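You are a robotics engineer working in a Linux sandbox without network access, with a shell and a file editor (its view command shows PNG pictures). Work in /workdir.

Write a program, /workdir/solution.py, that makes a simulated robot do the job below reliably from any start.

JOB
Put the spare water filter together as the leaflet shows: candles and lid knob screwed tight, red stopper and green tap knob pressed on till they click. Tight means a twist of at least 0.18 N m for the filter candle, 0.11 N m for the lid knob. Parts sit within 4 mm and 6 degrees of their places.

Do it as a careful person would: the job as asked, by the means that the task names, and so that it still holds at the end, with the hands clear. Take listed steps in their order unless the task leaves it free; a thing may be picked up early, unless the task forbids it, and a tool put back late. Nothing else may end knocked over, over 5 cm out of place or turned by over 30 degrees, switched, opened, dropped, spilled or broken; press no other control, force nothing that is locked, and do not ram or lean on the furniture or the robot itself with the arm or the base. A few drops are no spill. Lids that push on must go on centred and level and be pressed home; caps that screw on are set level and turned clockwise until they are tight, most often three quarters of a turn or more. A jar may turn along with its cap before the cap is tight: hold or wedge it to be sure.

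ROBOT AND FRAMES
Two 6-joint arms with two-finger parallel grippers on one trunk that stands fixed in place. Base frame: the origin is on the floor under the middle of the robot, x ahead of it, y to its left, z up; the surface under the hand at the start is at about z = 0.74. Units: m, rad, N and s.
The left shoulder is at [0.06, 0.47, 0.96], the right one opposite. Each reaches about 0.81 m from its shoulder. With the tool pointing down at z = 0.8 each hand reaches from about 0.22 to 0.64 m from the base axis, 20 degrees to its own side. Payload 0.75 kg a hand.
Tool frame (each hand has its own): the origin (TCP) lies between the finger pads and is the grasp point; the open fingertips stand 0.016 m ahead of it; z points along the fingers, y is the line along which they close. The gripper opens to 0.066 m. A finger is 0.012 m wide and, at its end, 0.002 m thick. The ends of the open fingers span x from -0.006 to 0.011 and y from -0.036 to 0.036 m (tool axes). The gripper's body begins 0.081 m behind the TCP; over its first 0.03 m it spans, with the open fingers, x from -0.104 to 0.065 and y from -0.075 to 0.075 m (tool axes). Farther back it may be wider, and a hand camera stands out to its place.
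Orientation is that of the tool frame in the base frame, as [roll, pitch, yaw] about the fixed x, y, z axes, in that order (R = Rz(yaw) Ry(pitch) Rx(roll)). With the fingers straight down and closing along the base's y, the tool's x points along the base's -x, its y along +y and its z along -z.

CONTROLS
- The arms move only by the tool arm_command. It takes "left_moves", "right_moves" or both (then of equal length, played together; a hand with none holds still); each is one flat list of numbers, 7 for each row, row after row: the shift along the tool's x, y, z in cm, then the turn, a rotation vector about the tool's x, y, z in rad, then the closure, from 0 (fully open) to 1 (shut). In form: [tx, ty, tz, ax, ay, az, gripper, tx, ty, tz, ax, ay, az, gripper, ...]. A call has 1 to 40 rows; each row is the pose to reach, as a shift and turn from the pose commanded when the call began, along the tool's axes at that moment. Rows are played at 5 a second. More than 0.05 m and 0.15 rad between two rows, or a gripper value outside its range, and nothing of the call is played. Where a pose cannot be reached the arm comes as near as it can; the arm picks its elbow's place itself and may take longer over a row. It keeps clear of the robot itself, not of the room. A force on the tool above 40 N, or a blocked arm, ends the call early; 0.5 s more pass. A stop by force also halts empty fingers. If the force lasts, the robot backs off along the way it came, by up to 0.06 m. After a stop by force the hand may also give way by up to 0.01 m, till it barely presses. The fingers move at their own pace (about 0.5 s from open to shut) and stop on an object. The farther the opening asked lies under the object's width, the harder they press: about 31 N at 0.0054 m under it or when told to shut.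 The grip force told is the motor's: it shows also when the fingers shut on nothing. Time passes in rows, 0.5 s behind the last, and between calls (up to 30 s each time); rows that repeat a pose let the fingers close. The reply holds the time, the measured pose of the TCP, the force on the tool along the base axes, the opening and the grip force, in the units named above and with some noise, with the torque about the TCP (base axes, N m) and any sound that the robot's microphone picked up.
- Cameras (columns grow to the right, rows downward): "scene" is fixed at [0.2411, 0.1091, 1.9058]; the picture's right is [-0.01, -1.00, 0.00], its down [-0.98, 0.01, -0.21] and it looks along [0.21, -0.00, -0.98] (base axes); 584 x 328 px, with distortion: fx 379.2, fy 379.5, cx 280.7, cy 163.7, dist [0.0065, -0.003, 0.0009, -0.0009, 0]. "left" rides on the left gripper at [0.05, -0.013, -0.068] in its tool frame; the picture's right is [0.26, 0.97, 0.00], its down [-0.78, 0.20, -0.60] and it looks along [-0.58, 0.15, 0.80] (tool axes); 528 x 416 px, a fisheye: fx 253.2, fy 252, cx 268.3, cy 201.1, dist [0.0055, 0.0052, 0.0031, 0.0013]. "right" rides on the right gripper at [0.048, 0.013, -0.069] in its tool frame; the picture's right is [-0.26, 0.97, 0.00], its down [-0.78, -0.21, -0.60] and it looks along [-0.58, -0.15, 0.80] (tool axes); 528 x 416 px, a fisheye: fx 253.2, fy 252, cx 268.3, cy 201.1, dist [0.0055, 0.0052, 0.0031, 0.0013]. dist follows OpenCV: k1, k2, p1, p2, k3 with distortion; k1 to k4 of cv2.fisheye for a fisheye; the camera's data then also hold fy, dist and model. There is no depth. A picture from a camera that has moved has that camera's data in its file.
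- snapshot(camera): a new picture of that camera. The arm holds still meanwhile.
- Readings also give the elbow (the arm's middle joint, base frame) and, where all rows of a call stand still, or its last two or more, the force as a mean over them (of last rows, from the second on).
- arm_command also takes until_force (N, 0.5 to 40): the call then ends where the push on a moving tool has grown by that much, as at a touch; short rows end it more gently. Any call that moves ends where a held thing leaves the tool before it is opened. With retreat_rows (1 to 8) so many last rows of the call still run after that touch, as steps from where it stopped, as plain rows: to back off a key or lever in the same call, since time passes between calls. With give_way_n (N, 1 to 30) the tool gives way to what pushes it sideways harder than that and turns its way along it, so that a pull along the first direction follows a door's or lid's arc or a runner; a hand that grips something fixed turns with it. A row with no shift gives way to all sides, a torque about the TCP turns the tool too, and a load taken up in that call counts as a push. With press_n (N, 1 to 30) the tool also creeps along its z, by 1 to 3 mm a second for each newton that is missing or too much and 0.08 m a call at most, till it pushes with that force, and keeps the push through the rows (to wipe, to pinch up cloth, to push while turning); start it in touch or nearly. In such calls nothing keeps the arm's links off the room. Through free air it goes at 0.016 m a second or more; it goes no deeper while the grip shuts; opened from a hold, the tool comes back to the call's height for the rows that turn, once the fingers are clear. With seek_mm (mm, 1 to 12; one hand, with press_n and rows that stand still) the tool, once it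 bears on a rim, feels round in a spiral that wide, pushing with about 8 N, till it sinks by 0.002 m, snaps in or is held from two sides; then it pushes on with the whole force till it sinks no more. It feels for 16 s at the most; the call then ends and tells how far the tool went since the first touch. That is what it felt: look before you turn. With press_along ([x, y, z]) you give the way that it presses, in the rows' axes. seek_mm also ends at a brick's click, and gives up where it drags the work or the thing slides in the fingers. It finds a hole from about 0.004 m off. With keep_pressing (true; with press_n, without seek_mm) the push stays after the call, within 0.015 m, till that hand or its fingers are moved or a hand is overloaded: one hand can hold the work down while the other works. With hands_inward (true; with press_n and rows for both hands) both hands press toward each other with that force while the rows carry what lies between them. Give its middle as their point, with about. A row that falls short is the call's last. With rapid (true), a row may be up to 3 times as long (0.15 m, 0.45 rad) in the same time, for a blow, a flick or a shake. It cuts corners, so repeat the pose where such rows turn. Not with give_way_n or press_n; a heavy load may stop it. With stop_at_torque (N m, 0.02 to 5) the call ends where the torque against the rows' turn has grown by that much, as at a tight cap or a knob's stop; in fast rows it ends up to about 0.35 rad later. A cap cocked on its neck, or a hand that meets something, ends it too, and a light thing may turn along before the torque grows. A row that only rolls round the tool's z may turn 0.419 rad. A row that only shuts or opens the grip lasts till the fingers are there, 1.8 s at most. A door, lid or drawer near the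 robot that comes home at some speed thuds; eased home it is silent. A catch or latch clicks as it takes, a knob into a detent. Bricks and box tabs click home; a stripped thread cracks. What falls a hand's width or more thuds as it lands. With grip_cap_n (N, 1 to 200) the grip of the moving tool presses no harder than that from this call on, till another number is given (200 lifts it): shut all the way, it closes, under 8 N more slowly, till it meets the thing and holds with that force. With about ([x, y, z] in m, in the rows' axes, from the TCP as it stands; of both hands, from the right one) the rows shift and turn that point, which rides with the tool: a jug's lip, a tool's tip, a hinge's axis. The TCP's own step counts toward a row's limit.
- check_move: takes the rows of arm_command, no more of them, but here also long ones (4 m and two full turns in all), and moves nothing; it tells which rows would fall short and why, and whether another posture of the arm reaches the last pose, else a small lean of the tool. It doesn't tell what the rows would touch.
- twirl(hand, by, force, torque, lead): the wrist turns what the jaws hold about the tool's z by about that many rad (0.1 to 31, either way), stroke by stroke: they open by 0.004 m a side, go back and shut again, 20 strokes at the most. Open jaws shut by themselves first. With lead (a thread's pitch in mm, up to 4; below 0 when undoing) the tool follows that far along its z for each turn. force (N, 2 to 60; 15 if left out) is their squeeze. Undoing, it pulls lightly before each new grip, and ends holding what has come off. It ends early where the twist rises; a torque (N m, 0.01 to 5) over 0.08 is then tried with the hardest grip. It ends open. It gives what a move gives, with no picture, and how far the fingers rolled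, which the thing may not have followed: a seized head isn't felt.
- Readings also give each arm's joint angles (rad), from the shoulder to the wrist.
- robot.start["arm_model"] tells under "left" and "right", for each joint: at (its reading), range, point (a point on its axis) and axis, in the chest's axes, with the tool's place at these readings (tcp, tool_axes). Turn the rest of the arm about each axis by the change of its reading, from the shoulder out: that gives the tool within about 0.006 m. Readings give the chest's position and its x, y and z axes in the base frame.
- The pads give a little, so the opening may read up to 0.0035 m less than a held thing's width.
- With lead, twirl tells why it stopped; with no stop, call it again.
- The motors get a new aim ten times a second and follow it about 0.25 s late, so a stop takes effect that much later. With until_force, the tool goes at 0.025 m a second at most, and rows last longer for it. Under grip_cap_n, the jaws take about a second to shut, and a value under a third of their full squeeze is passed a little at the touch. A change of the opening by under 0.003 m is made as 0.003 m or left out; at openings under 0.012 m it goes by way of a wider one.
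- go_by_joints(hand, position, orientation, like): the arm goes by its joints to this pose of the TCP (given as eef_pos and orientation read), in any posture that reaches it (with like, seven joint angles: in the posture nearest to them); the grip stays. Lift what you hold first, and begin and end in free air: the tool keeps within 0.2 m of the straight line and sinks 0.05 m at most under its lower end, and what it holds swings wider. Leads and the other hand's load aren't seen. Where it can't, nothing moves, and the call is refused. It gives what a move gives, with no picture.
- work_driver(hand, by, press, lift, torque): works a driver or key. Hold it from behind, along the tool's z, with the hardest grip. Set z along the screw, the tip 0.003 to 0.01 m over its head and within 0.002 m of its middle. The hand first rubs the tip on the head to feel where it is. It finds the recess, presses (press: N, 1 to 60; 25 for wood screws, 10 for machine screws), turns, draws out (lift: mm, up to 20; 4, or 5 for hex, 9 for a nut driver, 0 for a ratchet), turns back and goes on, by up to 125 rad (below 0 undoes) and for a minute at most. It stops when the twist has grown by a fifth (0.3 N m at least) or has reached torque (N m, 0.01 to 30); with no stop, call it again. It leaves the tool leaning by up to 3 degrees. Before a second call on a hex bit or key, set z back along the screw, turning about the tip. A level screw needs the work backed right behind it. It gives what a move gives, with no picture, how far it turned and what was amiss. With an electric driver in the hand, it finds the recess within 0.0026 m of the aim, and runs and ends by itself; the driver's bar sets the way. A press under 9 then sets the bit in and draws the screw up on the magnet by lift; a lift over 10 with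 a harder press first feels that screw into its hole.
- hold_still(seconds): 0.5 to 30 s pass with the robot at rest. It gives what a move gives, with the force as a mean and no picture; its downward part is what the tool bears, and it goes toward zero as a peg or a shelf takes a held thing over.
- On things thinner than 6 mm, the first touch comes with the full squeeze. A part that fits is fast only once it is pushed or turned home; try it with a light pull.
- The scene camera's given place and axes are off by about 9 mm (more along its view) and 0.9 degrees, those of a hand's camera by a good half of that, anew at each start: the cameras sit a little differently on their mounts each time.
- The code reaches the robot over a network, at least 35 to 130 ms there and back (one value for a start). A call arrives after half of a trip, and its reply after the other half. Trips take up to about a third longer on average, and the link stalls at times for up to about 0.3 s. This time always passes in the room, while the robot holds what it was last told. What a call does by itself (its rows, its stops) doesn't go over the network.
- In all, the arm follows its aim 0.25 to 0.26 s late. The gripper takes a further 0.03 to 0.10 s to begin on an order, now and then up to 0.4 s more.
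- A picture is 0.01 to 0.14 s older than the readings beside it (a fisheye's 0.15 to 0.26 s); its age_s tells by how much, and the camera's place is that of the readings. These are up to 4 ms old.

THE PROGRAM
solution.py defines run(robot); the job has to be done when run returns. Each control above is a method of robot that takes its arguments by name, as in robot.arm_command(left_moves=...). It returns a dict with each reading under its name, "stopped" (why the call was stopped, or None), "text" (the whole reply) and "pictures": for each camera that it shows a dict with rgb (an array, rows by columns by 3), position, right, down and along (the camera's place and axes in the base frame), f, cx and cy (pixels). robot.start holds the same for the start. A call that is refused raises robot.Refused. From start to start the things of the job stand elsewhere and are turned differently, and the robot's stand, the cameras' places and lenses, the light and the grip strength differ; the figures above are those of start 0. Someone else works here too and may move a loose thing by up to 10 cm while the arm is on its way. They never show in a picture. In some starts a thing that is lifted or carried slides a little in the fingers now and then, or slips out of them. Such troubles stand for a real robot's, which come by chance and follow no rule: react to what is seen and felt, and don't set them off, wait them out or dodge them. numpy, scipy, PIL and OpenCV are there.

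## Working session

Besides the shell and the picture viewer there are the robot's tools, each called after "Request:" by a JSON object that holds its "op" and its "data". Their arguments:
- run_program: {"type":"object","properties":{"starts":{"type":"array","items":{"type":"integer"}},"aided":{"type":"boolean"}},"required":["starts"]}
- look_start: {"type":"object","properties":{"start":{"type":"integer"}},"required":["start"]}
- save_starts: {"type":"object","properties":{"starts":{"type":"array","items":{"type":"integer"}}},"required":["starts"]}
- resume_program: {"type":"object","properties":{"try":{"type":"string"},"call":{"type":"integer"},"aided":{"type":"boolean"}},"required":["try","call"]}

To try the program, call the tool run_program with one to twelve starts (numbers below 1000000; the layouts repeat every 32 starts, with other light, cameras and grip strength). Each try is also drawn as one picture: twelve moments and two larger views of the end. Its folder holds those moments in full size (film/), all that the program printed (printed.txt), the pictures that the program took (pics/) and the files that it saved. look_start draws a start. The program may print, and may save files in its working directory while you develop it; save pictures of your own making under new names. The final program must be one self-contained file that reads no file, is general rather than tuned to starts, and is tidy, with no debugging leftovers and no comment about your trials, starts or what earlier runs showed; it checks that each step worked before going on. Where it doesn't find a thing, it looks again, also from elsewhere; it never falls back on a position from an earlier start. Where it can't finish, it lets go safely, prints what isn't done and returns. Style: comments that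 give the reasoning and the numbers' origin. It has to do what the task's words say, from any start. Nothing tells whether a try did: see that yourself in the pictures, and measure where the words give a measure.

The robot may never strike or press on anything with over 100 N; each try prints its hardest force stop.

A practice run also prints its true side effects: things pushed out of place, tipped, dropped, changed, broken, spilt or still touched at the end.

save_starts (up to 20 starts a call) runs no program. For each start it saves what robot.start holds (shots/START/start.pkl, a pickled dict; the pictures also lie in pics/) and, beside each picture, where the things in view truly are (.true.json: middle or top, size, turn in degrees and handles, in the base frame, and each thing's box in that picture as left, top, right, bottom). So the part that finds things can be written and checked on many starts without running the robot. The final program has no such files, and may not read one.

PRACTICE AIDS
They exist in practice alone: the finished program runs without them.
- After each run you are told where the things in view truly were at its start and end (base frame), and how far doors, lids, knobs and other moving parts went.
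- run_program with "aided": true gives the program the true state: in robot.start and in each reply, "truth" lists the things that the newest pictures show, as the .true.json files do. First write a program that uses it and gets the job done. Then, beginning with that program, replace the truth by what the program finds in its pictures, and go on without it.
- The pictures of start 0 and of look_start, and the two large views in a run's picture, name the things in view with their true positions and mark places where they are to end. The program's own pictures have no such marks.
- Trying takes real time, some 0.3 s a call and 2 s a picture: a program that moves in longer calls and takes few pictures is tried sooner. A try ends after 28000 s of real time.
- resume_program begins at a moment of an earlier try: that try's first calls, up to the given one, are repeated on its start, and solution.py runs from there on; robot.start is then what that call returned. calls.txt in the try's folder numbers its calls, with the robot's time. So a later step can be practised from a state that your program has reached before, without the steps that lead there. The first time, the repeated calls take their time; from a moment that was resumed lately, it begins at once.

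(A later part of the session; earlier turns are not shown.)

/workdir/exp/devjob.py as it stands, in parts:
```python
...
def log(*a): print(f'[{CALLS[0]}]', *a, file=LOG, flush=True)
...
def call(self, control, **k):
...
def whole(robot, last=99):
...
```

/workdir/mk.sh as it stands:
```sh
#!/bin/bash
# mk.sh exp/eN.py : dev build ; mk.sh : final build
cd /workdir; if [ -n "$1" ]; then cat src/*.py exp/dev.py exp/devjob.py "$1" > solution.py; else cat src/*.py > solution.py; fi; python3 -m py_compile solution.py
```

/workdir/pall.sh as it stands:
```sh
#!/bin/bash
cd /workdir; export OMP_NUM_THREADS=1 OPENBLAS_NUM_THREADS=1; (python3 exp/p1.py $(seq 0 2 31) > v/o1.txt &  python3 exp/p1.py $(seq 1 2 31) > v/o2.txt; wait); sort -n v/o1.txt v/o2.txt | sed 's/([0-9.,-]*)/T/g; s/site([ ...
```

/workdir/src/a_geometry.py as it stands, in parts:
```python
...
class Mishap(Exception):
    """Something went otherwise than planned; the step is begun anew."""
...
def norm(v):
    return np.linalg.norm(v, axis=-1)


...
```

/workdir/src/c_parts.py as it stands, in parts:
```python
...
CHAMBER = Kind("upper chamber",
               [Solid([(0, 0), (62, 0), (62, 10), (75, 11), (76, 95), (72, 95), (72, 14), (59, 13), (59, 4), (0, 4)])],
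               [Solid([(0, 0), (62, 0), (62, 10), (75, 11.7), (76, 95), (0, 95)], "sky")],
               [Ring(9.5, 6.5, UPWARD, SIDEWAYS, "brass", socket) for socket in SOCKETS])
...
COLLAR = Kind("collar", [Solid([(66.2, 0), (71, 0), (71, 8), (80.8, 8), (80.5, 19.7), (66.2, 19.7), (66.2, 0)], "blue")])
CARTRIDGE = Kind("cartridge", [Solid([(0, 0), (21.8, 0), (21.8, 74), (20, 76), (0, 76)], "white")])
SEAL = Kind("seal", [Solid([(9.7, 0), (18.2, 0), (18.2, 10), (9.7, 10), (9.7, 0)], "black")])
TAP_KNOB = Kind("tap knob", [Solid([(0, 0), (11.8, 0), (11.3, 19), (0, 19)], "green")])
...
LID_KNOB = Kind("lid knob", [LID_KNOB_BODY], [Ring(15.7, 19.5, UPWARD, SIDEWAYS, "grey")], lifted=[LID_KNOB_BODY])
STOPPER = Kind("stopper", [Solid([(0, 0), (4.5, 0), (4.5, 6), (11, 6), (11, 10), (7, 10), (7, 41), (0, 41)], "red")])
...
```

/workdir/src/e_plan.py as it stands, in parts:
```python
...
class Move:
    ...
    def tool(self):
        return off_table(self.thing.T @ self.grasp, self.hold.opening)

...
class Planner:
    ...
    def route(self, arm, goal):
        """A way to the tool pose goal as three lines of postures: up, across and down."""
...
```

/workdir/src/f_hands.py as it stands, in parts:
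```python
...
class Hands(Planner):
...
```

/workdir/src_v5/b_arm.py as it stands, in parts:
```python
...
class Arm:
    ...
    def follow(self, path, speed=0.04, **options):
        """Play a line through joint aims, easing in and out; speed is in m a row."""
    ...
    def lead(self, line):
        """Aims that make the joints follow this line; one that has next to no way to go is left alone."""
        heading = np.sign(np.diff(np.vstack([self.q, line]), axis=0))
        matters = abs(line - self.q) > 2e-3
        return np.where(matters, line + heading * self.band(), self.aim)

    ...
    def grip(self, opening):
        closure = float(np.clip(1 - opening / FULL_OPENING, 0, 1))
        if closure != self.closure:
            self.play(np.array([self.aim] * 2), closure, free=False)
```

```bash
cd /workdir && cat > exp/slip.py <<'E'
def run(robot):
    rng = np.random.default_rng(int(abs(robot.start['left_eef_pos'][0]) * 1e4) + 7)
    target = [[CARTRIDGE, CARTRIDGE, CARTRIDGE, STOPPER, SEAL, TAP_KNOB, COLLAR, CHAMBER, LID_KNOB, None, None, None, None][rng.integers(13)]]
    log('DEVSLIP plan', target[0] and target[0].name); _go = Hands.go
    def go(self, arm, T):
        if arm.held and arm.held.kind is target[0] and norm((T - arm.tool)[:2, 3]) > 0.12:
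            target[0] = None; up, ac, dn = self.route(arm, T)
            if len(up): arm.follow(arm.lead(up), 0.025)
            arm.follow([arm.q + (ac[0] - arm.q) * rng.uniform(0.05, 0.5)])
            h = arm.held.hold; arm.grip(h.opening); self.link.call('hold_still', seconds=1); arm.grip(h.squeeze)
            log('DEVSLIP', arm.held.name, arm.tool[:3, 3]); raise Mishap('dev slip')
        _go(self, arm, T)
    Hands.go = go
    whole(robot)
E
./mk.sh exp/slip.py && tail -12 exp/devjob.py; (./pall.sh > /dev/null 2>&1 &)
```

```text
        S = [(p, pickle.load(open('/workdir/runs/' + p, 'rb'))) for p in open('/workdir/exp/resume.txt').read().split()]
        p = min(S, key=lambda e: sum(abs(d['aim'] - a.q).sum() for d, a in zip(e[1]['arms'], job.arms)))[0]
        resume(job, p); log('resumed', p); job.stage = int(p.split('ck_')[1][:-4]) + 1
    return job
def whole(robot, last=99):
    job = begin(robot)
    try:
        for k, (name, step) in list(enumerate(job.steps()))[job.stage:last + 1]:
            log('STEP', name); job.persist(step); log(stack(job)); checkpoint(job, k)
        log('DONE')
    except Exception: log('FAILED', traceback.format_exc())
    return job
```

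Request:
{"op": "run_program", "data": {"starts": [106,107,109,110,112,114,116,117,119,120,121,123], "aided": true}}

```text
start 106: the program ran to its end; ended at 2023 s after 1405 calls; force stops 0; side effects: none; picture: runs/031_start106/film.png
truly, at the start (base frame, m): filter crock middle [0.475, -0.046, 0.8], turned 83.0 degrees; mineral cartridge middle [0.306, 0.323, 0.778], turned -94.0 degrees; filter collar middle [0.578, 0.162, 0.75], turned -77.0 degrees; upper chamber middle [0.703, -0.259, 0.787], turned 8.0 degrees; filter lid middle [0.351, 0.18, 0.762], turned -99.0 degrees; candle seal middle [0.492, -0.212, 0.745], turned 67.0 degrees; candle seal middle [0.685, -0.449, 0.745], turned 30.0 degrees; tap knob middle [0.452, -0.439, 0.75], turned 138.0 degrees; blanking stopper middle [0.313, -0.371, 0.749], turned -173.0 degrees; lid knob middle [0.426, 0.383, 0.751], turned 176.0 degrees; filter candle middle [0.542, -0.316, 0.757], turned -127.0 degrees; filter candle middle [0.45, -0.258, 0.757], turned -156.0 degrees; candle holder middle [0.343, -0.408, 0.748], turned -116.0 degrees
truly, at the end (base frame, m): filter crock middle [0.347, -0.084, 0.8], turned 81.0 degrees; filter collar middle [0.321, -0.08, 0.862], turned -22.0 degrees; upper chamber middle [0.32, -0.08, 0.909], turned 80.0 degrees; filter lid middle [0.32, -0.082, 0.972], turned 135.0 degrees; tap knob middle [0.44, -0.099, 0.806], turned -104.0 degrees; lid knob middle [0.32, -0.082, 0.994], turned 1.0 degrees; candle holder middle [0.34, -0.412, 0.748], turned -115.0 degrees

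start 107: the program ran to its end; ended at 2209 s after 1534 calls; force stops 0; side effects: none; picture: runs/031_start107/film.png
truly, at the start (base frame, m): filter crock middle [0.463, -0.167, 0.8], turned -84.0 degrees; mineral cartridge middle [0.515, 0.255, 0.778], turned 105.0 degrees; filter collar middle [0.579, 0.088, 0.75], turned -112.0 degrees; upper chamber middle [0.54, -0.35, 0.787], turned -90.0 degrees; filter lid middle [0.363, 0.056, 0.762], turned 87.0 degrees; candle seal middle [0.648, -0.522, 0.745], turned -132.0 degrees; candle seal middle [0.72, -0.307, 0.745], turned 110.0 degrees; tap knob middle [0.295, -0.553, 0.75], turned 90.0 degrees; blanking stopper middle [0.441, -0.451, 0.749], turned 127.0 degrees; lid knob middle [0.42, 0.179, 0.751], turned 97.0 degrees; filter candle middle [0.377, -0.298, 0.757], turned 106.0 degrees; filter candle middle [0.522, -0.547, 0.757], turned 171.0 degrees
truly, at the end (base frame, m): filter crock middle [0.317, -0.112, 0.8], turned -88.0 degrees; mineral cartridge middle [0.343, -0.111, 0.8], turned 172.0 degrees; filter collar middle [0.342, -0.112, 0.862], turned -150.0 degrees; upper chamber middle [0.342, -0.113, 0.909], turned -87.0 degrees; filter lid middle [0.342, -0.111, 0.972], turned 54.0 degrees; tap knob middle [0.223, -0.115, 0.806], turned -84.0 degrees; blanking stopper middle [0.378, -0.111, 0.886], turned -179.0 degrees; lid knob middle [0.342, -0.111, 0.994], turned 60.0 degrees; filter candle middle [0.329, -0.083, 0.907], turned 39.0 degrees; candle holder middle [0.366, -0.485, 0.748], turned -90.0 degrees

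start 109: the program ran to its end; ended at 1900 s after 1512 calls; force stops 2, the hardest at 43 N; side effects: none; picture: runs/031_start109/film.png
truly, at the start (base frame, m): filter crock middle [0.518, -0.043, 0.8], turned -96.0 degrees; mineral cartridge middle [0.471, 0.314, 0.778], turned -141.0 degrees; filter collar middle [0.544, 0.169, 0.75], turned 85.0 degrees; upper chamber middle [0.629, -0.271, 0.787], turned 6.0 degrees; filter lid middle [0.347, 0.154, 0.762], turned -88.0 degrees; candle seal middle [0.536, -0.402, 0.745], turned 77.0 degrees; candle seal middle [0.76, -0.345, 0.745], turned -103.0 degrees; tap knob middle [0.298, -0.533, 0.75], turned -171.0 degrees; blanking stopper middle [0.471, -0.304, 0.749], turned -146.0 degrees; lid knob middle [0.542, 0.387, 0.751], turned -19.0 degrees; filter candle middle [0.437, -0.186, 0.757], turned 93.0 degrees; filter candle middle [0.452, -0.366, 0.757], turned 106.0 degrees; candle holder middle [0.37, -0.385, 0.748], turned -90.0 degrees
truly, at the end (base frame, m): filter crock middle [0.325, -0.074, 0.8], turned -93.0 degrees; filter collar middle [0.35, -0.076, 0.862], turned 78.0 degrees; upper chamber middle [0.35, -0.077, 0.909], turned 128.0 degrees; filter lid middle [0.347, 0.154, 0.762], turned -88.0 degrees; candle seal middle [0.536, -0.403, 0.745], turned 77.0 degrees; candle seal middle [0.76, -0.345, 0.745], turned -103.0 degrees; tap knob middle [0.231, -0.069, 0.806], turned 27.0 degrees; blanking stopper middle [0.42, -0.331, 0.749], turned 149.0 degrees; lid knob middle [0.501, -0.217, 0.751], turned -51.0 degrees; filter candle middle [0.499, -0.506, 0.757], turned -172.0 degrees; filter candle middle [0.438, -0.369, 0.757], turned 111.0 degrees; candle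 holder middle [0.363, -0.395, 0.748], turned -86.0 degrees; mug middle [0.82, -0.47, 0.787], turned 110.0 degrees

start 110: the program ran to its end; ended at 1909 s after 1335 calls; force stops 0; side effects: none; picture: runs/031_start110/film.png
truly, at the start (base frame, m): filter crock middle [0.435, -0.055, 0.8], turned -77.0 degrees; mineral cartridge middle [0.438, 0.303, 0.778], turned 16.0 degrees; filter collar middle [0.541, 0.178, 0.75], turned -89.0 degrees; upper chamber middle [0.7, -0.227, 0.787], turned -160.0 degrees; filter lid middle [0.334, 0.163, 0.762], turned -90.0 degrees; candle seal middle [0.499, -0.227, 0.745], turned 41.0 degrees; candle seal middle [0.555, -0.437, 0.745], turned -138.0 degrees; tap knob middle [0.277, -0.234, 0.75], turned 121.0 degrees; blanking stopper middle [0.337, -0.269, 0.749], turned -143.0 degrees; lid knob middle [0.423, 0.388, 0.751], turned -21.0 degrees; filter candle middle [0.421, -0.502, 0.757], turned 166.0 degrees; filter candle middle [0.536, -0.341, 0.757], turned -11.0 degrees; candle holder middle [0.37, -0.385, 0.748], turned -90.0 degrees
truly, at the end (base frame, m): filter crock middle [0.315, -0.088, 0.8], turned -80.0 degrees; filter collar middle [0.34, -0.084, 0.862], turned -17.0 degrees; upper chamber middle [0.339, -0.085, 0.909], turned -80.0 degrees; filter lid middle [0.339, -0.084, 0.972], turned 111.0 degrees; tap knob middle [0.222, -0.104, 0.806], turned 176.0 degrees; lid knob middle [0.339, -0.084, 0.994], turned -176.0 degrees; candle holder middle [0.364, -0.389, 0.748], turned -90.0 degrees

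start 112: the program ran to its end; ended at 2247 s after 1598 calls; force stops 0; side effects: none; picture: runs/031_start112/film.png
truly, at the start (base frame, m): filter crock middle [0.413, -0.026, 0.8], turned -88.0 degrees; mineral cartridge middle [0.298, 0.354, 0.778], turned 117.0 degrees; filter collar middle [0.531, 0.282, 0.75], turned -3.0 degrees; upper chamber middle [0.548, -0.21, 0.787], turned -83.0 degrees; filter lid middle [0.326, 0.198, 0.762], turned -3.0 degrees; candle seal middle [0.261, -0.181, 0.745], turned -83.0 degrees; candle seal middle [0.398, -0.313, 0.745], turned 172.0 degrees; tap knob middle [0.337, -0.188, 0.75], turned 100.0 degrees; blanking stopper middle [0.428, -0.304, 0.749], turned 14.0 degrees; lid knob middle [0.369, 0.365, 0.751], turned 53.0 degrees; filter candle middle [0.665, -0.373, 0.757], turned 40.0 degrees; filter candle middle [0.474, -0.4, 0.757], turned 9.0 degrees; candle holder middle [0.32, -0.335, 0.748], turned -90.0 degrees
truly, at the end (base frame, m): filter crock middle [0.321, -0.088, 0.8], turned -88.0 degrees; filter collar middle [0.346, -0.087, 0.862], turned 170.0 degrees; upper chamber middle [0.345, -0.088, 0.909], turned -89.0 degrees; filter lid middle [0.345, -0.087, 0.972], turned -162.0 degrees; tap knob middle [0.227, -0.091, 0.806], turned 165.0 degrees; lid knob middle [0.345, -0.087, 0.994], turned 130.0 degrees; candle holder middle [0.314, -0.336, 0.748], turned -93.0 degrees

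start 114: the program ran to its end; ended at 2195 s after 1591 calls; force stops 0; side effects: none; picture: runs/031_start114/film.png
truly, at the start (base frame, m): filter crock middle [0.504, 0.036, 0.8], turned -90.0 degrees; mineral cartridge middle [0.307, 0.409, 0.778], turned -40.0 degrees; filter collar middle [0.596, 0.244, 0.75], turned 174.0 degrees; upper chamber middle [0.496, -0.194, 0.787], turned -92.0 degrees; filter lid middle [0.376, 0.24, 0.762], turned -88.0 degrees; candle seal middle [0.684, -0.308, 0.745], turned 152.0 degrees; candle seal middle [0.644, -0.37, 0.745], turned -100.0 degrees; tap knob middle [0.338, 0.126, 0.75], turned -94.0 degrees; blanking stopper middle [0.649, -0.226, 0.749], turned 80.0 degrees; lid knob middle [0.533, 0.37, 0.751], turned -159.0 degrees; filter candle middle [0.315, -0.009, 0.757], turned -13.0 degrees; filter candle middle [0.687, -0.083, 0.757], turned 64.0 degrees; candle holder middle [0.37, -0.285, 0.748], turned -90.0 degrees
truly, at the end (base frame, m): filter crock middle [0.319, -0.083, 0.8], turned -92.0 degrees; filter collar middle [0.344, -0.085, 0.862], turned 167.0 degrees; upper chamber middle [0.344, -0.085, 0.909], turned -93.0 degrees; filter lid middle [0.345, -0.085, 0.972], turned 140.0 degrees; tap knob middle [0.225, -0.079, 0.806], turned -178.0 degrees; lid knob middle [0.345, -0.085, 0.994], turned 0.0 degrees; candle holder middle [0.36, -0.289, 0.748], turned -92.0 degrees

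start 116: the program ran to its end; ended at 1854 s after 1601 calls; force stops 1, the hardest at 41 N; side effects: wf stones is still touched; picture: runs/031_start116/film.png
truly, at the start (base frame, m): filter crock middle [0.55, 0.045, 0.8], turned -60.0 degrees; mineral cartridge middle [0.341, 0.225, 0.778], turned -159.0 degrees; filter collar middle [0.576, 0.299, 0.75], turned 69.0 degrees; upper chamber middle [0.499, -0.201, 0.787], turned -177.0 degrees; filter lid middle [0.37, 0.433, 0.762], turned 91.0 degrees; candle seal middle [0.325, -0.512, 0.745], turned 34.0 degrees; candle seal middle [0.69, -0.308, 0.745], turned -168.0 degrees; tap knob middle [0.289, 0.012, 0.75], turned 134.0 degrees; blanking stopper middle [0.584, -0.367, 0.749], turned -2.0 degrees; lid knob middle [0.485, 0.447, 0.751], turned -93.0 degrees; filter candle middle [0.72, -0.179, 0.757], turned -81.0 degrees; filter candle middle [0.312, -0.167, 0.757], turned 87.0 degrees; candle holder middle [0.37, -0.335, 0.748], turned -90.0 degrees
truly, at the end (base frame, m): filter crock middle [0.306, -0.104, 0.8], turned -60.0 degrees; mineral cartridge middle [0.333, -0.092, 0.818], turned -156.0 degrees; filter collar middle [0.576, 0.299, 0.75], turned 69.0 degrees; upper chamber middle [0.499, -0.201, 0.787], turned -177.0 degrees; filter lid middle [0.37, 0.433, 0.762], turned 91.0 degrees; candle seal middle [0.325, -0.512, 0.745], turned 34.0 degrees; candle seal middle [0.69, -0.308, 0.745], turned -168.0 degrees; tap knob middle [0.224, -0.151, 0.806], turned -180.0 degrees; blanking stopper middle [0.584, -0.367, 0.749], turned -2.0 degrees; lid knob middle [0.595, -0.28, 0.751], turned 177.0 degrees; filter candle middle [0.72, -0.179, 0.757], turned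 -81.0 degrees; filter candle middle [0.492, -0.373, 0.757], turned -128.0 degrees; candle holder middle [0.37, -0.335, 0.748], turned -90.0 degrees

start 117: the program ran to its end; ended at 1998 s after 1410 calls; force stops 0; side effects: none; picture: runs/031_start117/film.png
truly, at the start (base frame, m): filter crock middle [0.501, 0.008, 0.8], turned -96.0 degrees; mineral cartridge middle [0.562, 0.391, 0.778], turned 27.0 degrees; filter collar middle [0.517, 0.215, 0.75], turned -86.0 degrees; upper chamber middle [0.564, -0.181, 0.787], turned 6.0 degrees; filter lid middle [0.308, 0.21, 0.762], turned -108.0 degrees; candle seal middle [0.588, -0.396, 0.745], turned -58.0 degrees; candle seal middle [0.415, -0.381, 0.745], turned 167.0 degrees; tap knob middle [0.601, -0.321, 0.75], turned -76.0 degrees; blanking stopper middle [0.536, -0.406, 0.749], turned -150.0 degrees; lid knob middle [0.426, 0.356, 0.751], turned -77.0 degrees; filter candle middle [0.414, -0.211, 0.757], turned -111.0 degrees; filter candle middle [0.31, -0.082, 0.757], turned -93.0 degrees; candle holder middle [0.32, -0.335, 0.748], turned -90.0 degrees
truly, at the end (base frame, m): filter crock middle [0.317, -0.086, 0.8], turned -93.0 degrees; filter collar middle [0.343, -0.087, 0.862], turned 151.0 degrees; upper chamber middle [0.342, -0.088, 0.909], turned -93.0 degrees; filter lid middle [0.342, -0.088, 0.972], turned 65.0 degrees; tap knob middle [0.223, -0.081, 0.806], turned 126.0 degrees; lid knob middle [0.342, -0.088, 0.994], turned -68.0 degrees; candle holder middle [0.316, -0.338, 0.748], turned -91.0 degrees

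start 119: the program ran to its end; ended at 1788 s after 1626 calls; force stops 1, the hardest at 43 N; side effects: wf tap is still touched; picture: runs/031_start119/film.png
truly, at the start (base frame, m): filter crock middle [0.538, -0.047, 0.8], turned -92.0 degrees; mineral cartridge middle [0.554, 0.317, 0.778], turned 150.0 degrees; filter collar middle [0.554, 0.133, 0.75], turned -92.0 degrees; upper chamber middle [0.548, -0.235, 0.787], turned -85.0 degrees; filter lid middle [0.37, 0.184, 0.762], turned -89.0 degrees; candle seal middle [0.573, -0.433, 0.745], turned -74.0 degrees; tap knob middle [0.435, -0.508, 0.75], turned -85.0 degrees; blanking stopper middle [0.299, -0.372, 0.749], turned -158.0 degrees; lid knob middle [0.423, 0.347, 0.751], turned -44.0 degrees; filter candle middle [0.567, -0.362, 0.757], turned 155.0 degrees; filter candle middle [0.634, -0.503, 0.757], turned 95.0 degrees; candle holder middle [0.334, -0.264, 0.748], turned -76.0 degrees
truly, at the end (base frame, m): filter crock middle [0.313, -0.061, 0.8], turned -88.0 degrees; mineral cartridge middle [0.554, 0.317, 0.778], turned 150.0 degrees; filter collar middle [0.554, 0.133, 0.75], turned -92.0 degrees; upper chamber middle [0.548, -0.235, 0.787], turned -85.0 degrees; filter lid middle [0.37, 0.184, 0.762], turned -89.0 degrees; candle seal middle [0.495, -0.497, 0.745], turned 24.0 degrees; candle seal middle [0.573, -0.433, 0.745], turned -74.0 degrees; tap knob middle [0.222, -0.064, 0.823], turned 106.0 degrees; blanking stopper middle [0.299, -0.372, 0.749], turned -158.0 degrees; lid knob middle [0.421, -0.259, 0.751], turned -43.0 degrees; filter candle middle [0.567, -0.362, 0.757], turned 155.0 degrees; filter candle middle [0.634, -0.503, 0.757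], turned 95.0 degrees; candle holder middle [0.334, -0.264, 0.748], turned -76.0 degrees

start 120: the program ran to its end; ended at 2500 s after 1686 calls; force stops 0; side effects: none; picture: runs/031_start120/film.png
truly, at the start (base frame, m): filter crock middle [0.437, 0.06, 0.8], turned -80.0 degrees; mineral cartridge middle [0.621, 0.408, 0.778], turned 139.0 degrees; filter collar middle [0.57, 0.263, 0.75], turned -84.0 degrees; upper chamber middle [0.615, -0.184, 0.787], turned -167.0 degrees; filter lid middle [0.358, 0.263, 0.762], turned -95.0 degrees; candle seal middle [0.347, -0.148, 0.745], turned -149.0 degrees; candle seal middle [0.401, -0.465, 0.745], turned 21.0 degrees; tap knob middle [0.457, -0.213, 0.75], turned -144.0 degrees; blanking stopper middle [0.42, -0.485, 0.749], turned -86.0 degrees; lid knob middle [0.525, 0.432, 0.751], turned -135.0 degrees; filter candle middle [0.494, -0.398, 0.757], turned -43.0 degrees; filter candle middle [0.67, -0.354, 0.757], turned 16.0 degrees; candle holder middle [0.37, -0.285, 0.748], turned -90.0 degrees
truly, at the end (base frame, m): filter crock middle [0.324, -0.083, 0.8], turned -79.0 degrees; filter collar middle [0.349, -0.079, 0.862], turned -92.0 degrees; upper chamber middle [0.349, -0.078, 0.909], turned -78.0 degrees; filter lid middle [0.349, -0.079, 0.972], turned 123.0 degrees; tap knob middle [0.231, -0.101, 0.806], turned -152.0 degrees; lid knob middle [0.349, -0.079, 0.994], turned -27.0 degrees; candle holder middle [0.365, -0.287, 0.748], turned -93.0 degrees

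start 121: the program ran to its end; ended at 1968 s after 1411 calls; force stops 0; side effects: none; picture: runs/031_start121/film.png
truly, at the start (base frame, m): filter crock middle [0.51, 0.018, 0.8], turned 90.0 degrees; mineral cartridge middle [0.388, 0.452, 0.778], turned 77.0 degrees; filter collar middle [0.499, 0.206, 0.75], turned -96.0 degrees; upper chamber middle [0.491, -0.164, 0.787], turned 0.0 degrees; filter lid middle [0.289, 0.241, 0.762], turned -95.0 degrees; candle seal middle [0.455, -0.353, 0.745], turned -164.0 degrees; candle seal middle [0.592, -0.427, 0.745], turned -143.0 degrees; tap knob middle [0.357, -0.205, 0.75], turned 126.0 degrees; blanking stopper middle [0.545, -0.317, 0.749], turned -80.0 degrees; lid knob middle [0.519, 0.449, 0.751], turned -140.0 degrees; filter candle middle [0.628, -0.238, 0.757], turned -44.0 degrees; filter candle middle [0.285, 0.02, 0.757], turned -39.0 degrees; candle holder middle [0.32, -0.335, 0.748], turned -90.0 degrees
truly, at the end (base frame, m): filter crock middle [0.308, -0.056, 0.8], turned 89.0 degrees; filter collar middle [0.281, -0.055, 0.862], turned 63.0 degrees; upper chamber middle [0.28, -0.056, 0.909], turned 92.0 degrees; filter lid middle [0.281, -0.055, 0.972], turned 74.0 degrees; tap knob middle [0.402, -0.057, 0.806], turned 75.0 degrees; lid knob middle [0.281, -0.055, 0.994], turned 71.0 degrees; candle holder middle [0.305, -0.338, 0.748], turned -93.0 degrees

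start 123: the program ran to its end; ended at 2209 s after 1572 calls; force stops 0; side effects: none; picture: runs/031_start123/film.png
truly, at the start (base frame, m): filter crock middle [0.488, -0.037, 0.8], turned -87.0 degrees; mineral cartridge middle [0.443, 0.358, 0.778], turned -137.0 degrees; filter collar middle [0.555, 0.173, 0.75], turned -89.0 degrees; upper chamber middle [0.625, -0.251, 0.787], turned -179.0 degrees; filter lid middle [0.356, 0.193, 0.762], turned -96.0 degrees; candle seal middle [0.475, -0.369, 0.745], turned 120.0 degrees; candle seal middle [0.452, -0.259, 0.745], turned -127.0 degrees; tap knob middle [0.394, -0.175, 0.75], turned 65.0 degrees; blanking stopper middle [0.299, -0.294, 0.749], turned -145.0 degrees; lid knob middle [0.631, 0.389, 0.751], turned 24.0 degrees; filter candle middle [0.542, -0.466, 0.757], turned -61.0 degrees; filter candle middle [0.584, -0.372, 0.757], turned 123.0 degrees; candle holder middle [0.37, -0.385, 0.748], turned -90.0 degrees
truly, at the end (base frame, m): filter crock middle [0.323, -0.076, 0.8], turned -88.0 degrees; filter collar middle [0.347, -0.075, 0.862], turned -104.0 degrees; upper chamber middle [0.348, -0.076, 0.909], turned -88.0 degrees; filter lid middle [0.348, -0.075, 0.972], turned 142.0 degrees; tap knob middle [0.229, -0.079, 0.806], turned -46.0 degrees; lid knob middle [0.348, -0.075, 0.994], turned -126.0 degrees; candle holder middle [0.359, -0.384, 0.748], turned -90.0 degrees
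```

```bash
cd /workdir; for d in runs/031_start*; do echo "== $d"; grep -E "MISHAP|FAILED|MOVED|DONE|DEVSLIP|slide accepted|Trouble|Error" $d/log.txt | cut -c1-190; done; grep -c . v/o.txt; grep '!!!' v/o.txt
```

```text
== runs/031_start106
[0] DEVSLIP plan None
[328]   slide accepted collar -1.6 0.5 1.2 tilt 2/1
[743] MISHAP the seal slipped out of the fingers; trying again
[1040]   slide accepted candle 0.4 -2.0 0.2 tilt 3/4
[1405] DONE
== runs/031_start107
[0] DEVSLIP plan seal
[102]    MOVED filter crock [ 0.463 -0.167  0.8  ] [ 0.519 -0.165  0.8  ] hands [0.78 0.26]
[151] MISHAP the crock was not where it had been; trying again
[437]   slide accepted upper chamber -1.1 2.2 1.6 yaw -0.5 tilt 2/1
[522]   slide accepted stopper -2.2 0.4 -0.8 tilt 1/1
[573]   slide accepted stopper -1.9 1.4 -0.0 tilt 1/1
[687]    MOVED candle seal [ 0.72  -0.307  0.745] [ 0.624 -0.381  0.745] hands [1.02 0.2 ]
[689] DEVSLIP seal [ 0.6053 -0.3851  0.9412]
[689] MISHAP dev slip; trying again
[1376]   slide accepted lid knob 0.1 0.8 1.5 tilt 1/1
[1534] DONE
== runs/031_start109
[0] DEVSLIP plan upper chamber
[239]    MOVED filter crock [ 0.318 -0.072  0.8  ] [ 0.35 -0.1   0.8 ] hands [0.68 0.15]
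[240]    MOVED filter crock [ 0.35 -0.1   0.8 ] [ 0.356 -0.106  0.8  ] hands [0.68 0.16]
[268] MISHAP the crock is not where it was; trying again
[280] MISHAP something is under the tap knob; trying again
[292] MISHAP something is under the tap knob; trying again
[303] MISHAP something is under the tap knob; trying again
[350] MISHAP the crock was not where it had been; trying again
[479]    MOVED mineral cartridge [0.469 0.316 0.802] [0.57  0.344 0.762] hands [0.19 0.96]
[479]    MOVED filter collar [0.544 0.169 0.75 ] [0.548 0.153 0.75 ] hands [0.25 0.79]
[479] MISHAP the left arm was stopped: stopped in row 6 (left hand): the held thing left the tool; the commanded pose is now the measured one; trying again
[480]    MOVED mineral cartridge [0.57  0.344 0.762] [0.614 0.44  0.762] hands [0.24 1.06]
[481]    MOVED mineral cartridge [0.614 0.44  0.762] [0.67  0.56  0.762] hands [0.36 1.18]
[482]    MOVED mineral cartridge [0.67  0.56  0.762] [0.674 0.57  0.762] hands [0.39 1.19]
[792]    MOVED upper chamber [ 0.624 -0.274  0.805] [ 0.574 -0.396  0.795] hands [1.   0.17]
[792]    MOVED filter candle [ 0.452 -0.366  0.757] [ 0.437 -0.367  0.757] hands [0.95 0.24]
[796] DEVSLIP upper chamber [ 0.5416 -0.2503  0.9517]
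[796] MISHAP dev slip; trying again
[866] MISHAP nothing is under the upper chamber; trying again
[1134]   slide accepted stopper -0.3 1.7 -1.5 tilt 1/1
[1165] MISHAP the stopper did not click; trying again
[1169]   slide accepted stopper -1.9 2.3 -5.7 tilt 2/3
[1183] MISHAP nothing is under the stopper; trying again
[1205] MISHAP nothing is under the stopper; trying again
[1360] MISHAP the stopper did not click; trying again
[1416] MISHAP the fingers did not close on the stopper; trying again
[1453] MISHAP the fingers did not close on the stopper; trying again
[1485] MISHAP the stopper was not where it had been; trying again
[1512] MISHAP the fingers did not close on the stopper; trying again
[1512] FAILED Traceback (most recent call last):
    raise Trouble("it went wrong too often")
<run_path>.Trouble: it went wrong too often
== runs/031_start110
[0] DEVSLIP plan None
[476]   slide accepted stopper -0.0 -1.2 0.6 tilt 93/93
[700]   slide accepted seal -0.3 0.7 1.2 tilt 1/1
[1335] DONE
== runs/031_start112
[0] DEVSLIP plan tap knob
[162]    MOVED tap knob [ 0.278 -0.148  0.9  ] [ 0.276 -0.152  0.75 ] hands [0.74 0.16]
[164] DEVSLIP tap knob [ 0.2784 -0.1425  0.9112]
[164] MISHAP dev slip; trying again
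[350] MISHAP the cartridge sits askew; trying again
[1163]   slide accepted candle 1.2 -2.1 -0.3 tilt 2/1
[1598] DONE
== runs/031_start114
[0] DEVSLIP plan collar
[376]    MOVED filter collar [0.576 0.169 0.877] [0.576 0.172 0.75 ] hands [0.16 0.82]
[378] DEVSLIP collar [0.5658 0.2421 0.8917]
[378] MISHAP dev slip; trying again
[711] MISHAP the fingers did not close on the seal; trying again
[944]   slide accepted candle -0.7 0.1 -1.3 tilt 0/1
[1591] DONE
== runs/031_start116
[0] DEVSLIP plan cartridge
[291]    MOVED mineral cartridge [0.352 0.203 0.933] [0.499 0.067 0.762] hands [0.29 0.7 ]
[293] DEVSLIP cartridge [0.355  0.2063 0.9638]
[293] MISHAP dev slip; trying again
[363]   slide accepted cartridge -1.0 2.2 3.1 tilt 3/178
[628] MISHAP the cartridge does not go in; trying again
[632]   slide accepted cartridge -0.4 0.1 4.1 tilt 3/177
[868] MISHAP the cartridge does not go in; trying again
[872]   slide accepted cartridge -0.8 -2.1 4.2 tilt 2/177
[968] MISHAP the cartridge was not where it had been; trying again
[1213] MISHAP the cartridge does not go in; trying again
[1217]   slide accepted cartridge -1.6 -0.6 4.7 tilt 1/178
[1266] MISHAP the cartridge slipped out of the fingers; trying again
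[1317]   slide accepted cartridge 0.6 -1.0 20.5 tilt 3/178
[1327] MISHAP something is under the cartridge; trying again
[1331]   slide accepted cartridge 1.6 -0.8 3.7 tilt 2/178
[1601] MISHAP the cartridge does not go in; trying again
[1601] FAILED Traceback (most recent call last):
    raise Trouble("it went wrong too often")
<run_path>.Trouble: it went wrong too often
== runs/031_start117
[0] DEVSLIP plan seal
[215] MISHAP the tap knob was not where it had been; trying again
[465]   slide accepted upper chamber -1.4 -2.0 1.9 yaw 0.2 tilt 1/2
[557]   slide accepted stopper 1.0 -3.1 0.0 tilt 0/2
[602]   slide accepted stopper -2.7 -0.4 -0.3 tilt 1/1
[656]    MOVED candle seal [ 0.588 -0.396  0.745] [ 0.427 -0.302  0.745] hands [0.89 0.21]
[658] DEVSLIP seal [ 0.4406 -0.2942  0.9524]
[658] MISHAP dev slip; trying again
[1410] DONE
== runs/031_start119
[0] DEVSLIP plan tap knob
[213]    MOVED tap knob [ 0.437 -0.474  0.88 ] [ 0.374 -0.535  0.752] hands [1.09 0.16]
[215] DEVSLIP tap knob [ 0.438  -0.4747  0.8887]
[215] MISHAP dev slip; trying again
[377] MISHAP the tap knob did not click; trying again
[390] MISHAP something is under the tap knob; trying again
[717] MISHAP the tap knob does not go in; trying again
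[775]   slide accepted tap knob 2.3 1.3 0.2 tilt 0/91
[1066] MISHAP the tap knob does not go in; trying again
[1322] MISHAP the tap knob does not go in; trying again
[1326]   slide accepted tap knob 1.4 1.3 1.0 tilt 1/89
[1377] MISHAP the fingers did not close on the tap knob; trying again
[1626] MISHAP the tap knob does not go in; trying again
[1626] FAILED Traceback (most recent call last):
    raise Trouble("it went wrong too often")
<run_path>.Trouble: it went wrong too often
== runs/031_start120
[0] DEVSLIP plan collar
[83] MISHAP the seal was not where it had been; trying again
[362]    MOVED filter collar [0.562 0.219 0.888] [0.558 0.22  0.75 ] hands [0.17 0.86]
[364] DEVSLIP collar [0.563  0.2887 0.9038]
[364] MISHAP dev slip; trying again
[419]   slide accepted collar -2.1 1.1 2.9
[705]   slide accepted stopper -2.0 0.7 -0.3 tilt 3/1
[944]    MOVED filter candle [ 0.495 -0.398  0.784] [ 0.558 -0.437  0.757] hands [1.04 0.15]
[944] MISHAP the right arm was stopped: stopped in row 6 (right hand): the held thing left the tool; the commanded pose is now the measured one; trying again
[1176] MISHAP the right arm was stopped: stopped in row 6 (right hand): the held thing left the tool; the commanded pose is now the measured one; trying again
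[1573]   slide accepted lid knob -0.0 2.0 1.0 tilt 1/1
[1686] DONE
== runs/031_start121
[0] DEVSLIP plan None
[989]   slide accepted candle -2.3 -3.0 1.3 tilt 92/91
[1411] DONE
== runs/031_start123
[0] DEVSLIP plan None
[252] MISHAP the tap knob did not click; trying again
[674]   slide accepted stopper -0.2 0.9 -2.4 tilt 1/1
[1572] DONE
32
```

```bash
cd /workdir && awk -F'[][]' '$2>=195 && $2<=380' runs/031_start109/log.txt | cut -c1-210
```

```text
[198]   saw crock 0.2 0.0 0.4 yaw -0.2 score 0.78 n 101 moved 1.1/0.3
[204]  lower -0.1 F -0
[209]  lower -3.1 F 1
[211]  close crock w 6.7 relax moved [-0.4 -0.3 -0.1] close moved [ 0.7 -0.1  0. ] F 2
[211]  grasp crock width 6.7 tool miss [ 0.5 -0.6 -3.2]
[224]  haul crock 1.2 1.0 0.4 yaw -1.0
[234]   saw crock 0.5 1.6 -0.1 yaw -0.2 score 0.74 n 233 moved 1.0/0.8
[234] STACK [344. -74.] -95.0 t0 
[234] CHECKPOINT 1 t=353 real=487 in calls=258 cpu=47 mem=318
[234] STEP press the tap knob on
[234]  next_move tap knob right lean 5 cost 0.4 from [ 0.295 -0.538] -> crock [ 0.223 -0.067  0.796]
[239]    MOVED filter crock [ 0.318 -0.072  0.8  ] [ 0.35 -0.1   0.8 ] hands [0.68 0.15]
[240]    MOVED filter crock [ 0.35 -0.1   0.8 ] [ 0.356 -0.106  0.8  ] hands [0.68 0.16]
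[243]   saw crock -37.6 35.4 -0.7 yaw -0.1 score 0.49 n 264 moved 0.4/0.4
[248]   saw tap knob -2.2 0.3 -0.5 score 0.79 n 43 moved 0.4/0.1
[257]  lower -1.1 F 1
[259]  close tap knob w 22.6 relax moved [-0.1 -0.2  0. ] close moved [ 0.2 -0.2 -0.1] F 1
[259]  grasp tap knob width 22.6 tool miss [-1.2 -0.2 -1.2]
[262]   saw held tap knob -2.3 0.6 -0.3 tilt 1/1 score 0.81 n 28 moved 0.7/0.1
[268]   saw held tap knob 1.2 1.5 -1.0 tilt 0/1 score 0.77 n 28 moved 0.1/0.1
[268]   saw crock -37.6 35.4 -0.7 yaw -0.1 score -0.14 n 92 moved 0.0/0.0
[268] MISHAP the crock is not where it was; trying again
[272]   saw held tap knob 0.4 1.6 -0.3 tilt 1/1 score 0.79 n 28 moved 0.1/0.0
[279]   saw held tap knob 1.3 1.8 -1.8 tilt 1/1 score 0.63 n 28 moved 0.1/0.1
[280]    >> arm_command {'until_force': 15} stopped in row 1 (right hand): 
[280]  lower 19.9 F 2 held tap knob 1.5 1.4 -0.6 | 
[280] MISHAP something is under the tap knob; trying again
[284]   saw held tap knob 1.1 1.6 -0.5 tilt 1/1 score 0.69 n 28 moved 0.1/0.0
[289]    >> arm_command {} stops so far: 1, the hardest at 43 N | stopped in row 2 (right hand): the force on the tool passed its limit at 43 N (the readings are from after the stop)
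[291]   saw held tap knob 0.7 -0.1 -1.5 tilt 3/3 score 0.49 n 28 moved 0.2/0.0
[292]    >> arm_command {'until_force': 15} stops so far: 1, the hardest at 43 N | stopped in row 4 (right hand): 
[292]  lower 36.4 F 2 held tap knob 1.0 0.3 -1.1 tilt 3/3 | 
[292] MISHAP something is under the tap knob; trying again
[296]   saw held tap knob -0.2 -0.1 -0.6 tilt 2/2 score 0.56 n 28 moved 0.4/0.1
[300]    >> arm_command {} stops so far: 2, the hardest at 43 N | stopped in row 1 (right hand): the force on the tool passed its limit at 42 N (the readings are from after the stop)
[302]   saw held tap knob 0.4 -0.4 -0.4 tilt 1/1 score 0.57 n 28 moved 0.2/0.0
[303]    >> arm_command {'until_force': 15} stops so far: 2, the hardest at 43 N | stopped in row 2 (right hand): 
[303]  lower 35.9 F 0 held tap knob 0.3 -0.0 -0.6 tilt 1/1 | 
[303] MISHAP something is under the tap knob; trying again
[307]   saw held tap knob 0.0 0.3 -0.4 score 0.58 n 28 moved 0.1/0.1
[316]   saw held tap knob 0.8 -0.1 -0.5 score 0.71 n 28 moved 0.2/0.1
[321]  lower 2.4 F 12 held tap knob -0.3 -0.5 -1.1 tilt 2/1 | 
[324]  let_go tap knob -0.6 -0.5 -0.5 
[324]  next_move tap knob right lean 0 cost 0.2 from [ 0.5   -0.162] -> crock [ 0.223 -0.067  0.795]
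[334]   saw crock -35.6 37.4 -0.7 yaw -0.1 score -0.09 n 381 moved 0.0/0.0
[350]  find_again crock 27.0 -27.5 -0.4 yaw 96.8
[350] MISHAP the crock was not where it had been; trying again
[360]   saw crock 26.5 -27.2 -0.7 yaw 96.6 score 0.91 n 160 moved 0.7/0.3
[360]  drag_leg right [-0.0308  0.0342  0.    ]
[365]   saw crock 0.1 0.3 -0.4 yaw -0.2 score 0.87 n 176 moved 1.0/0.2
[369]  lower 0.0 F 2
[371]  close crock w 5.9 relax moved [-0.2 -0.1  0. ] close moved [-0.1 -0.  -0.2] F 5
[371]  grasp crock width 5.9 tool miss [-1.1 -1.3 -0.2]
[376]  haul crock 0.8 -0.8 -0.4 yaw -1.3
```

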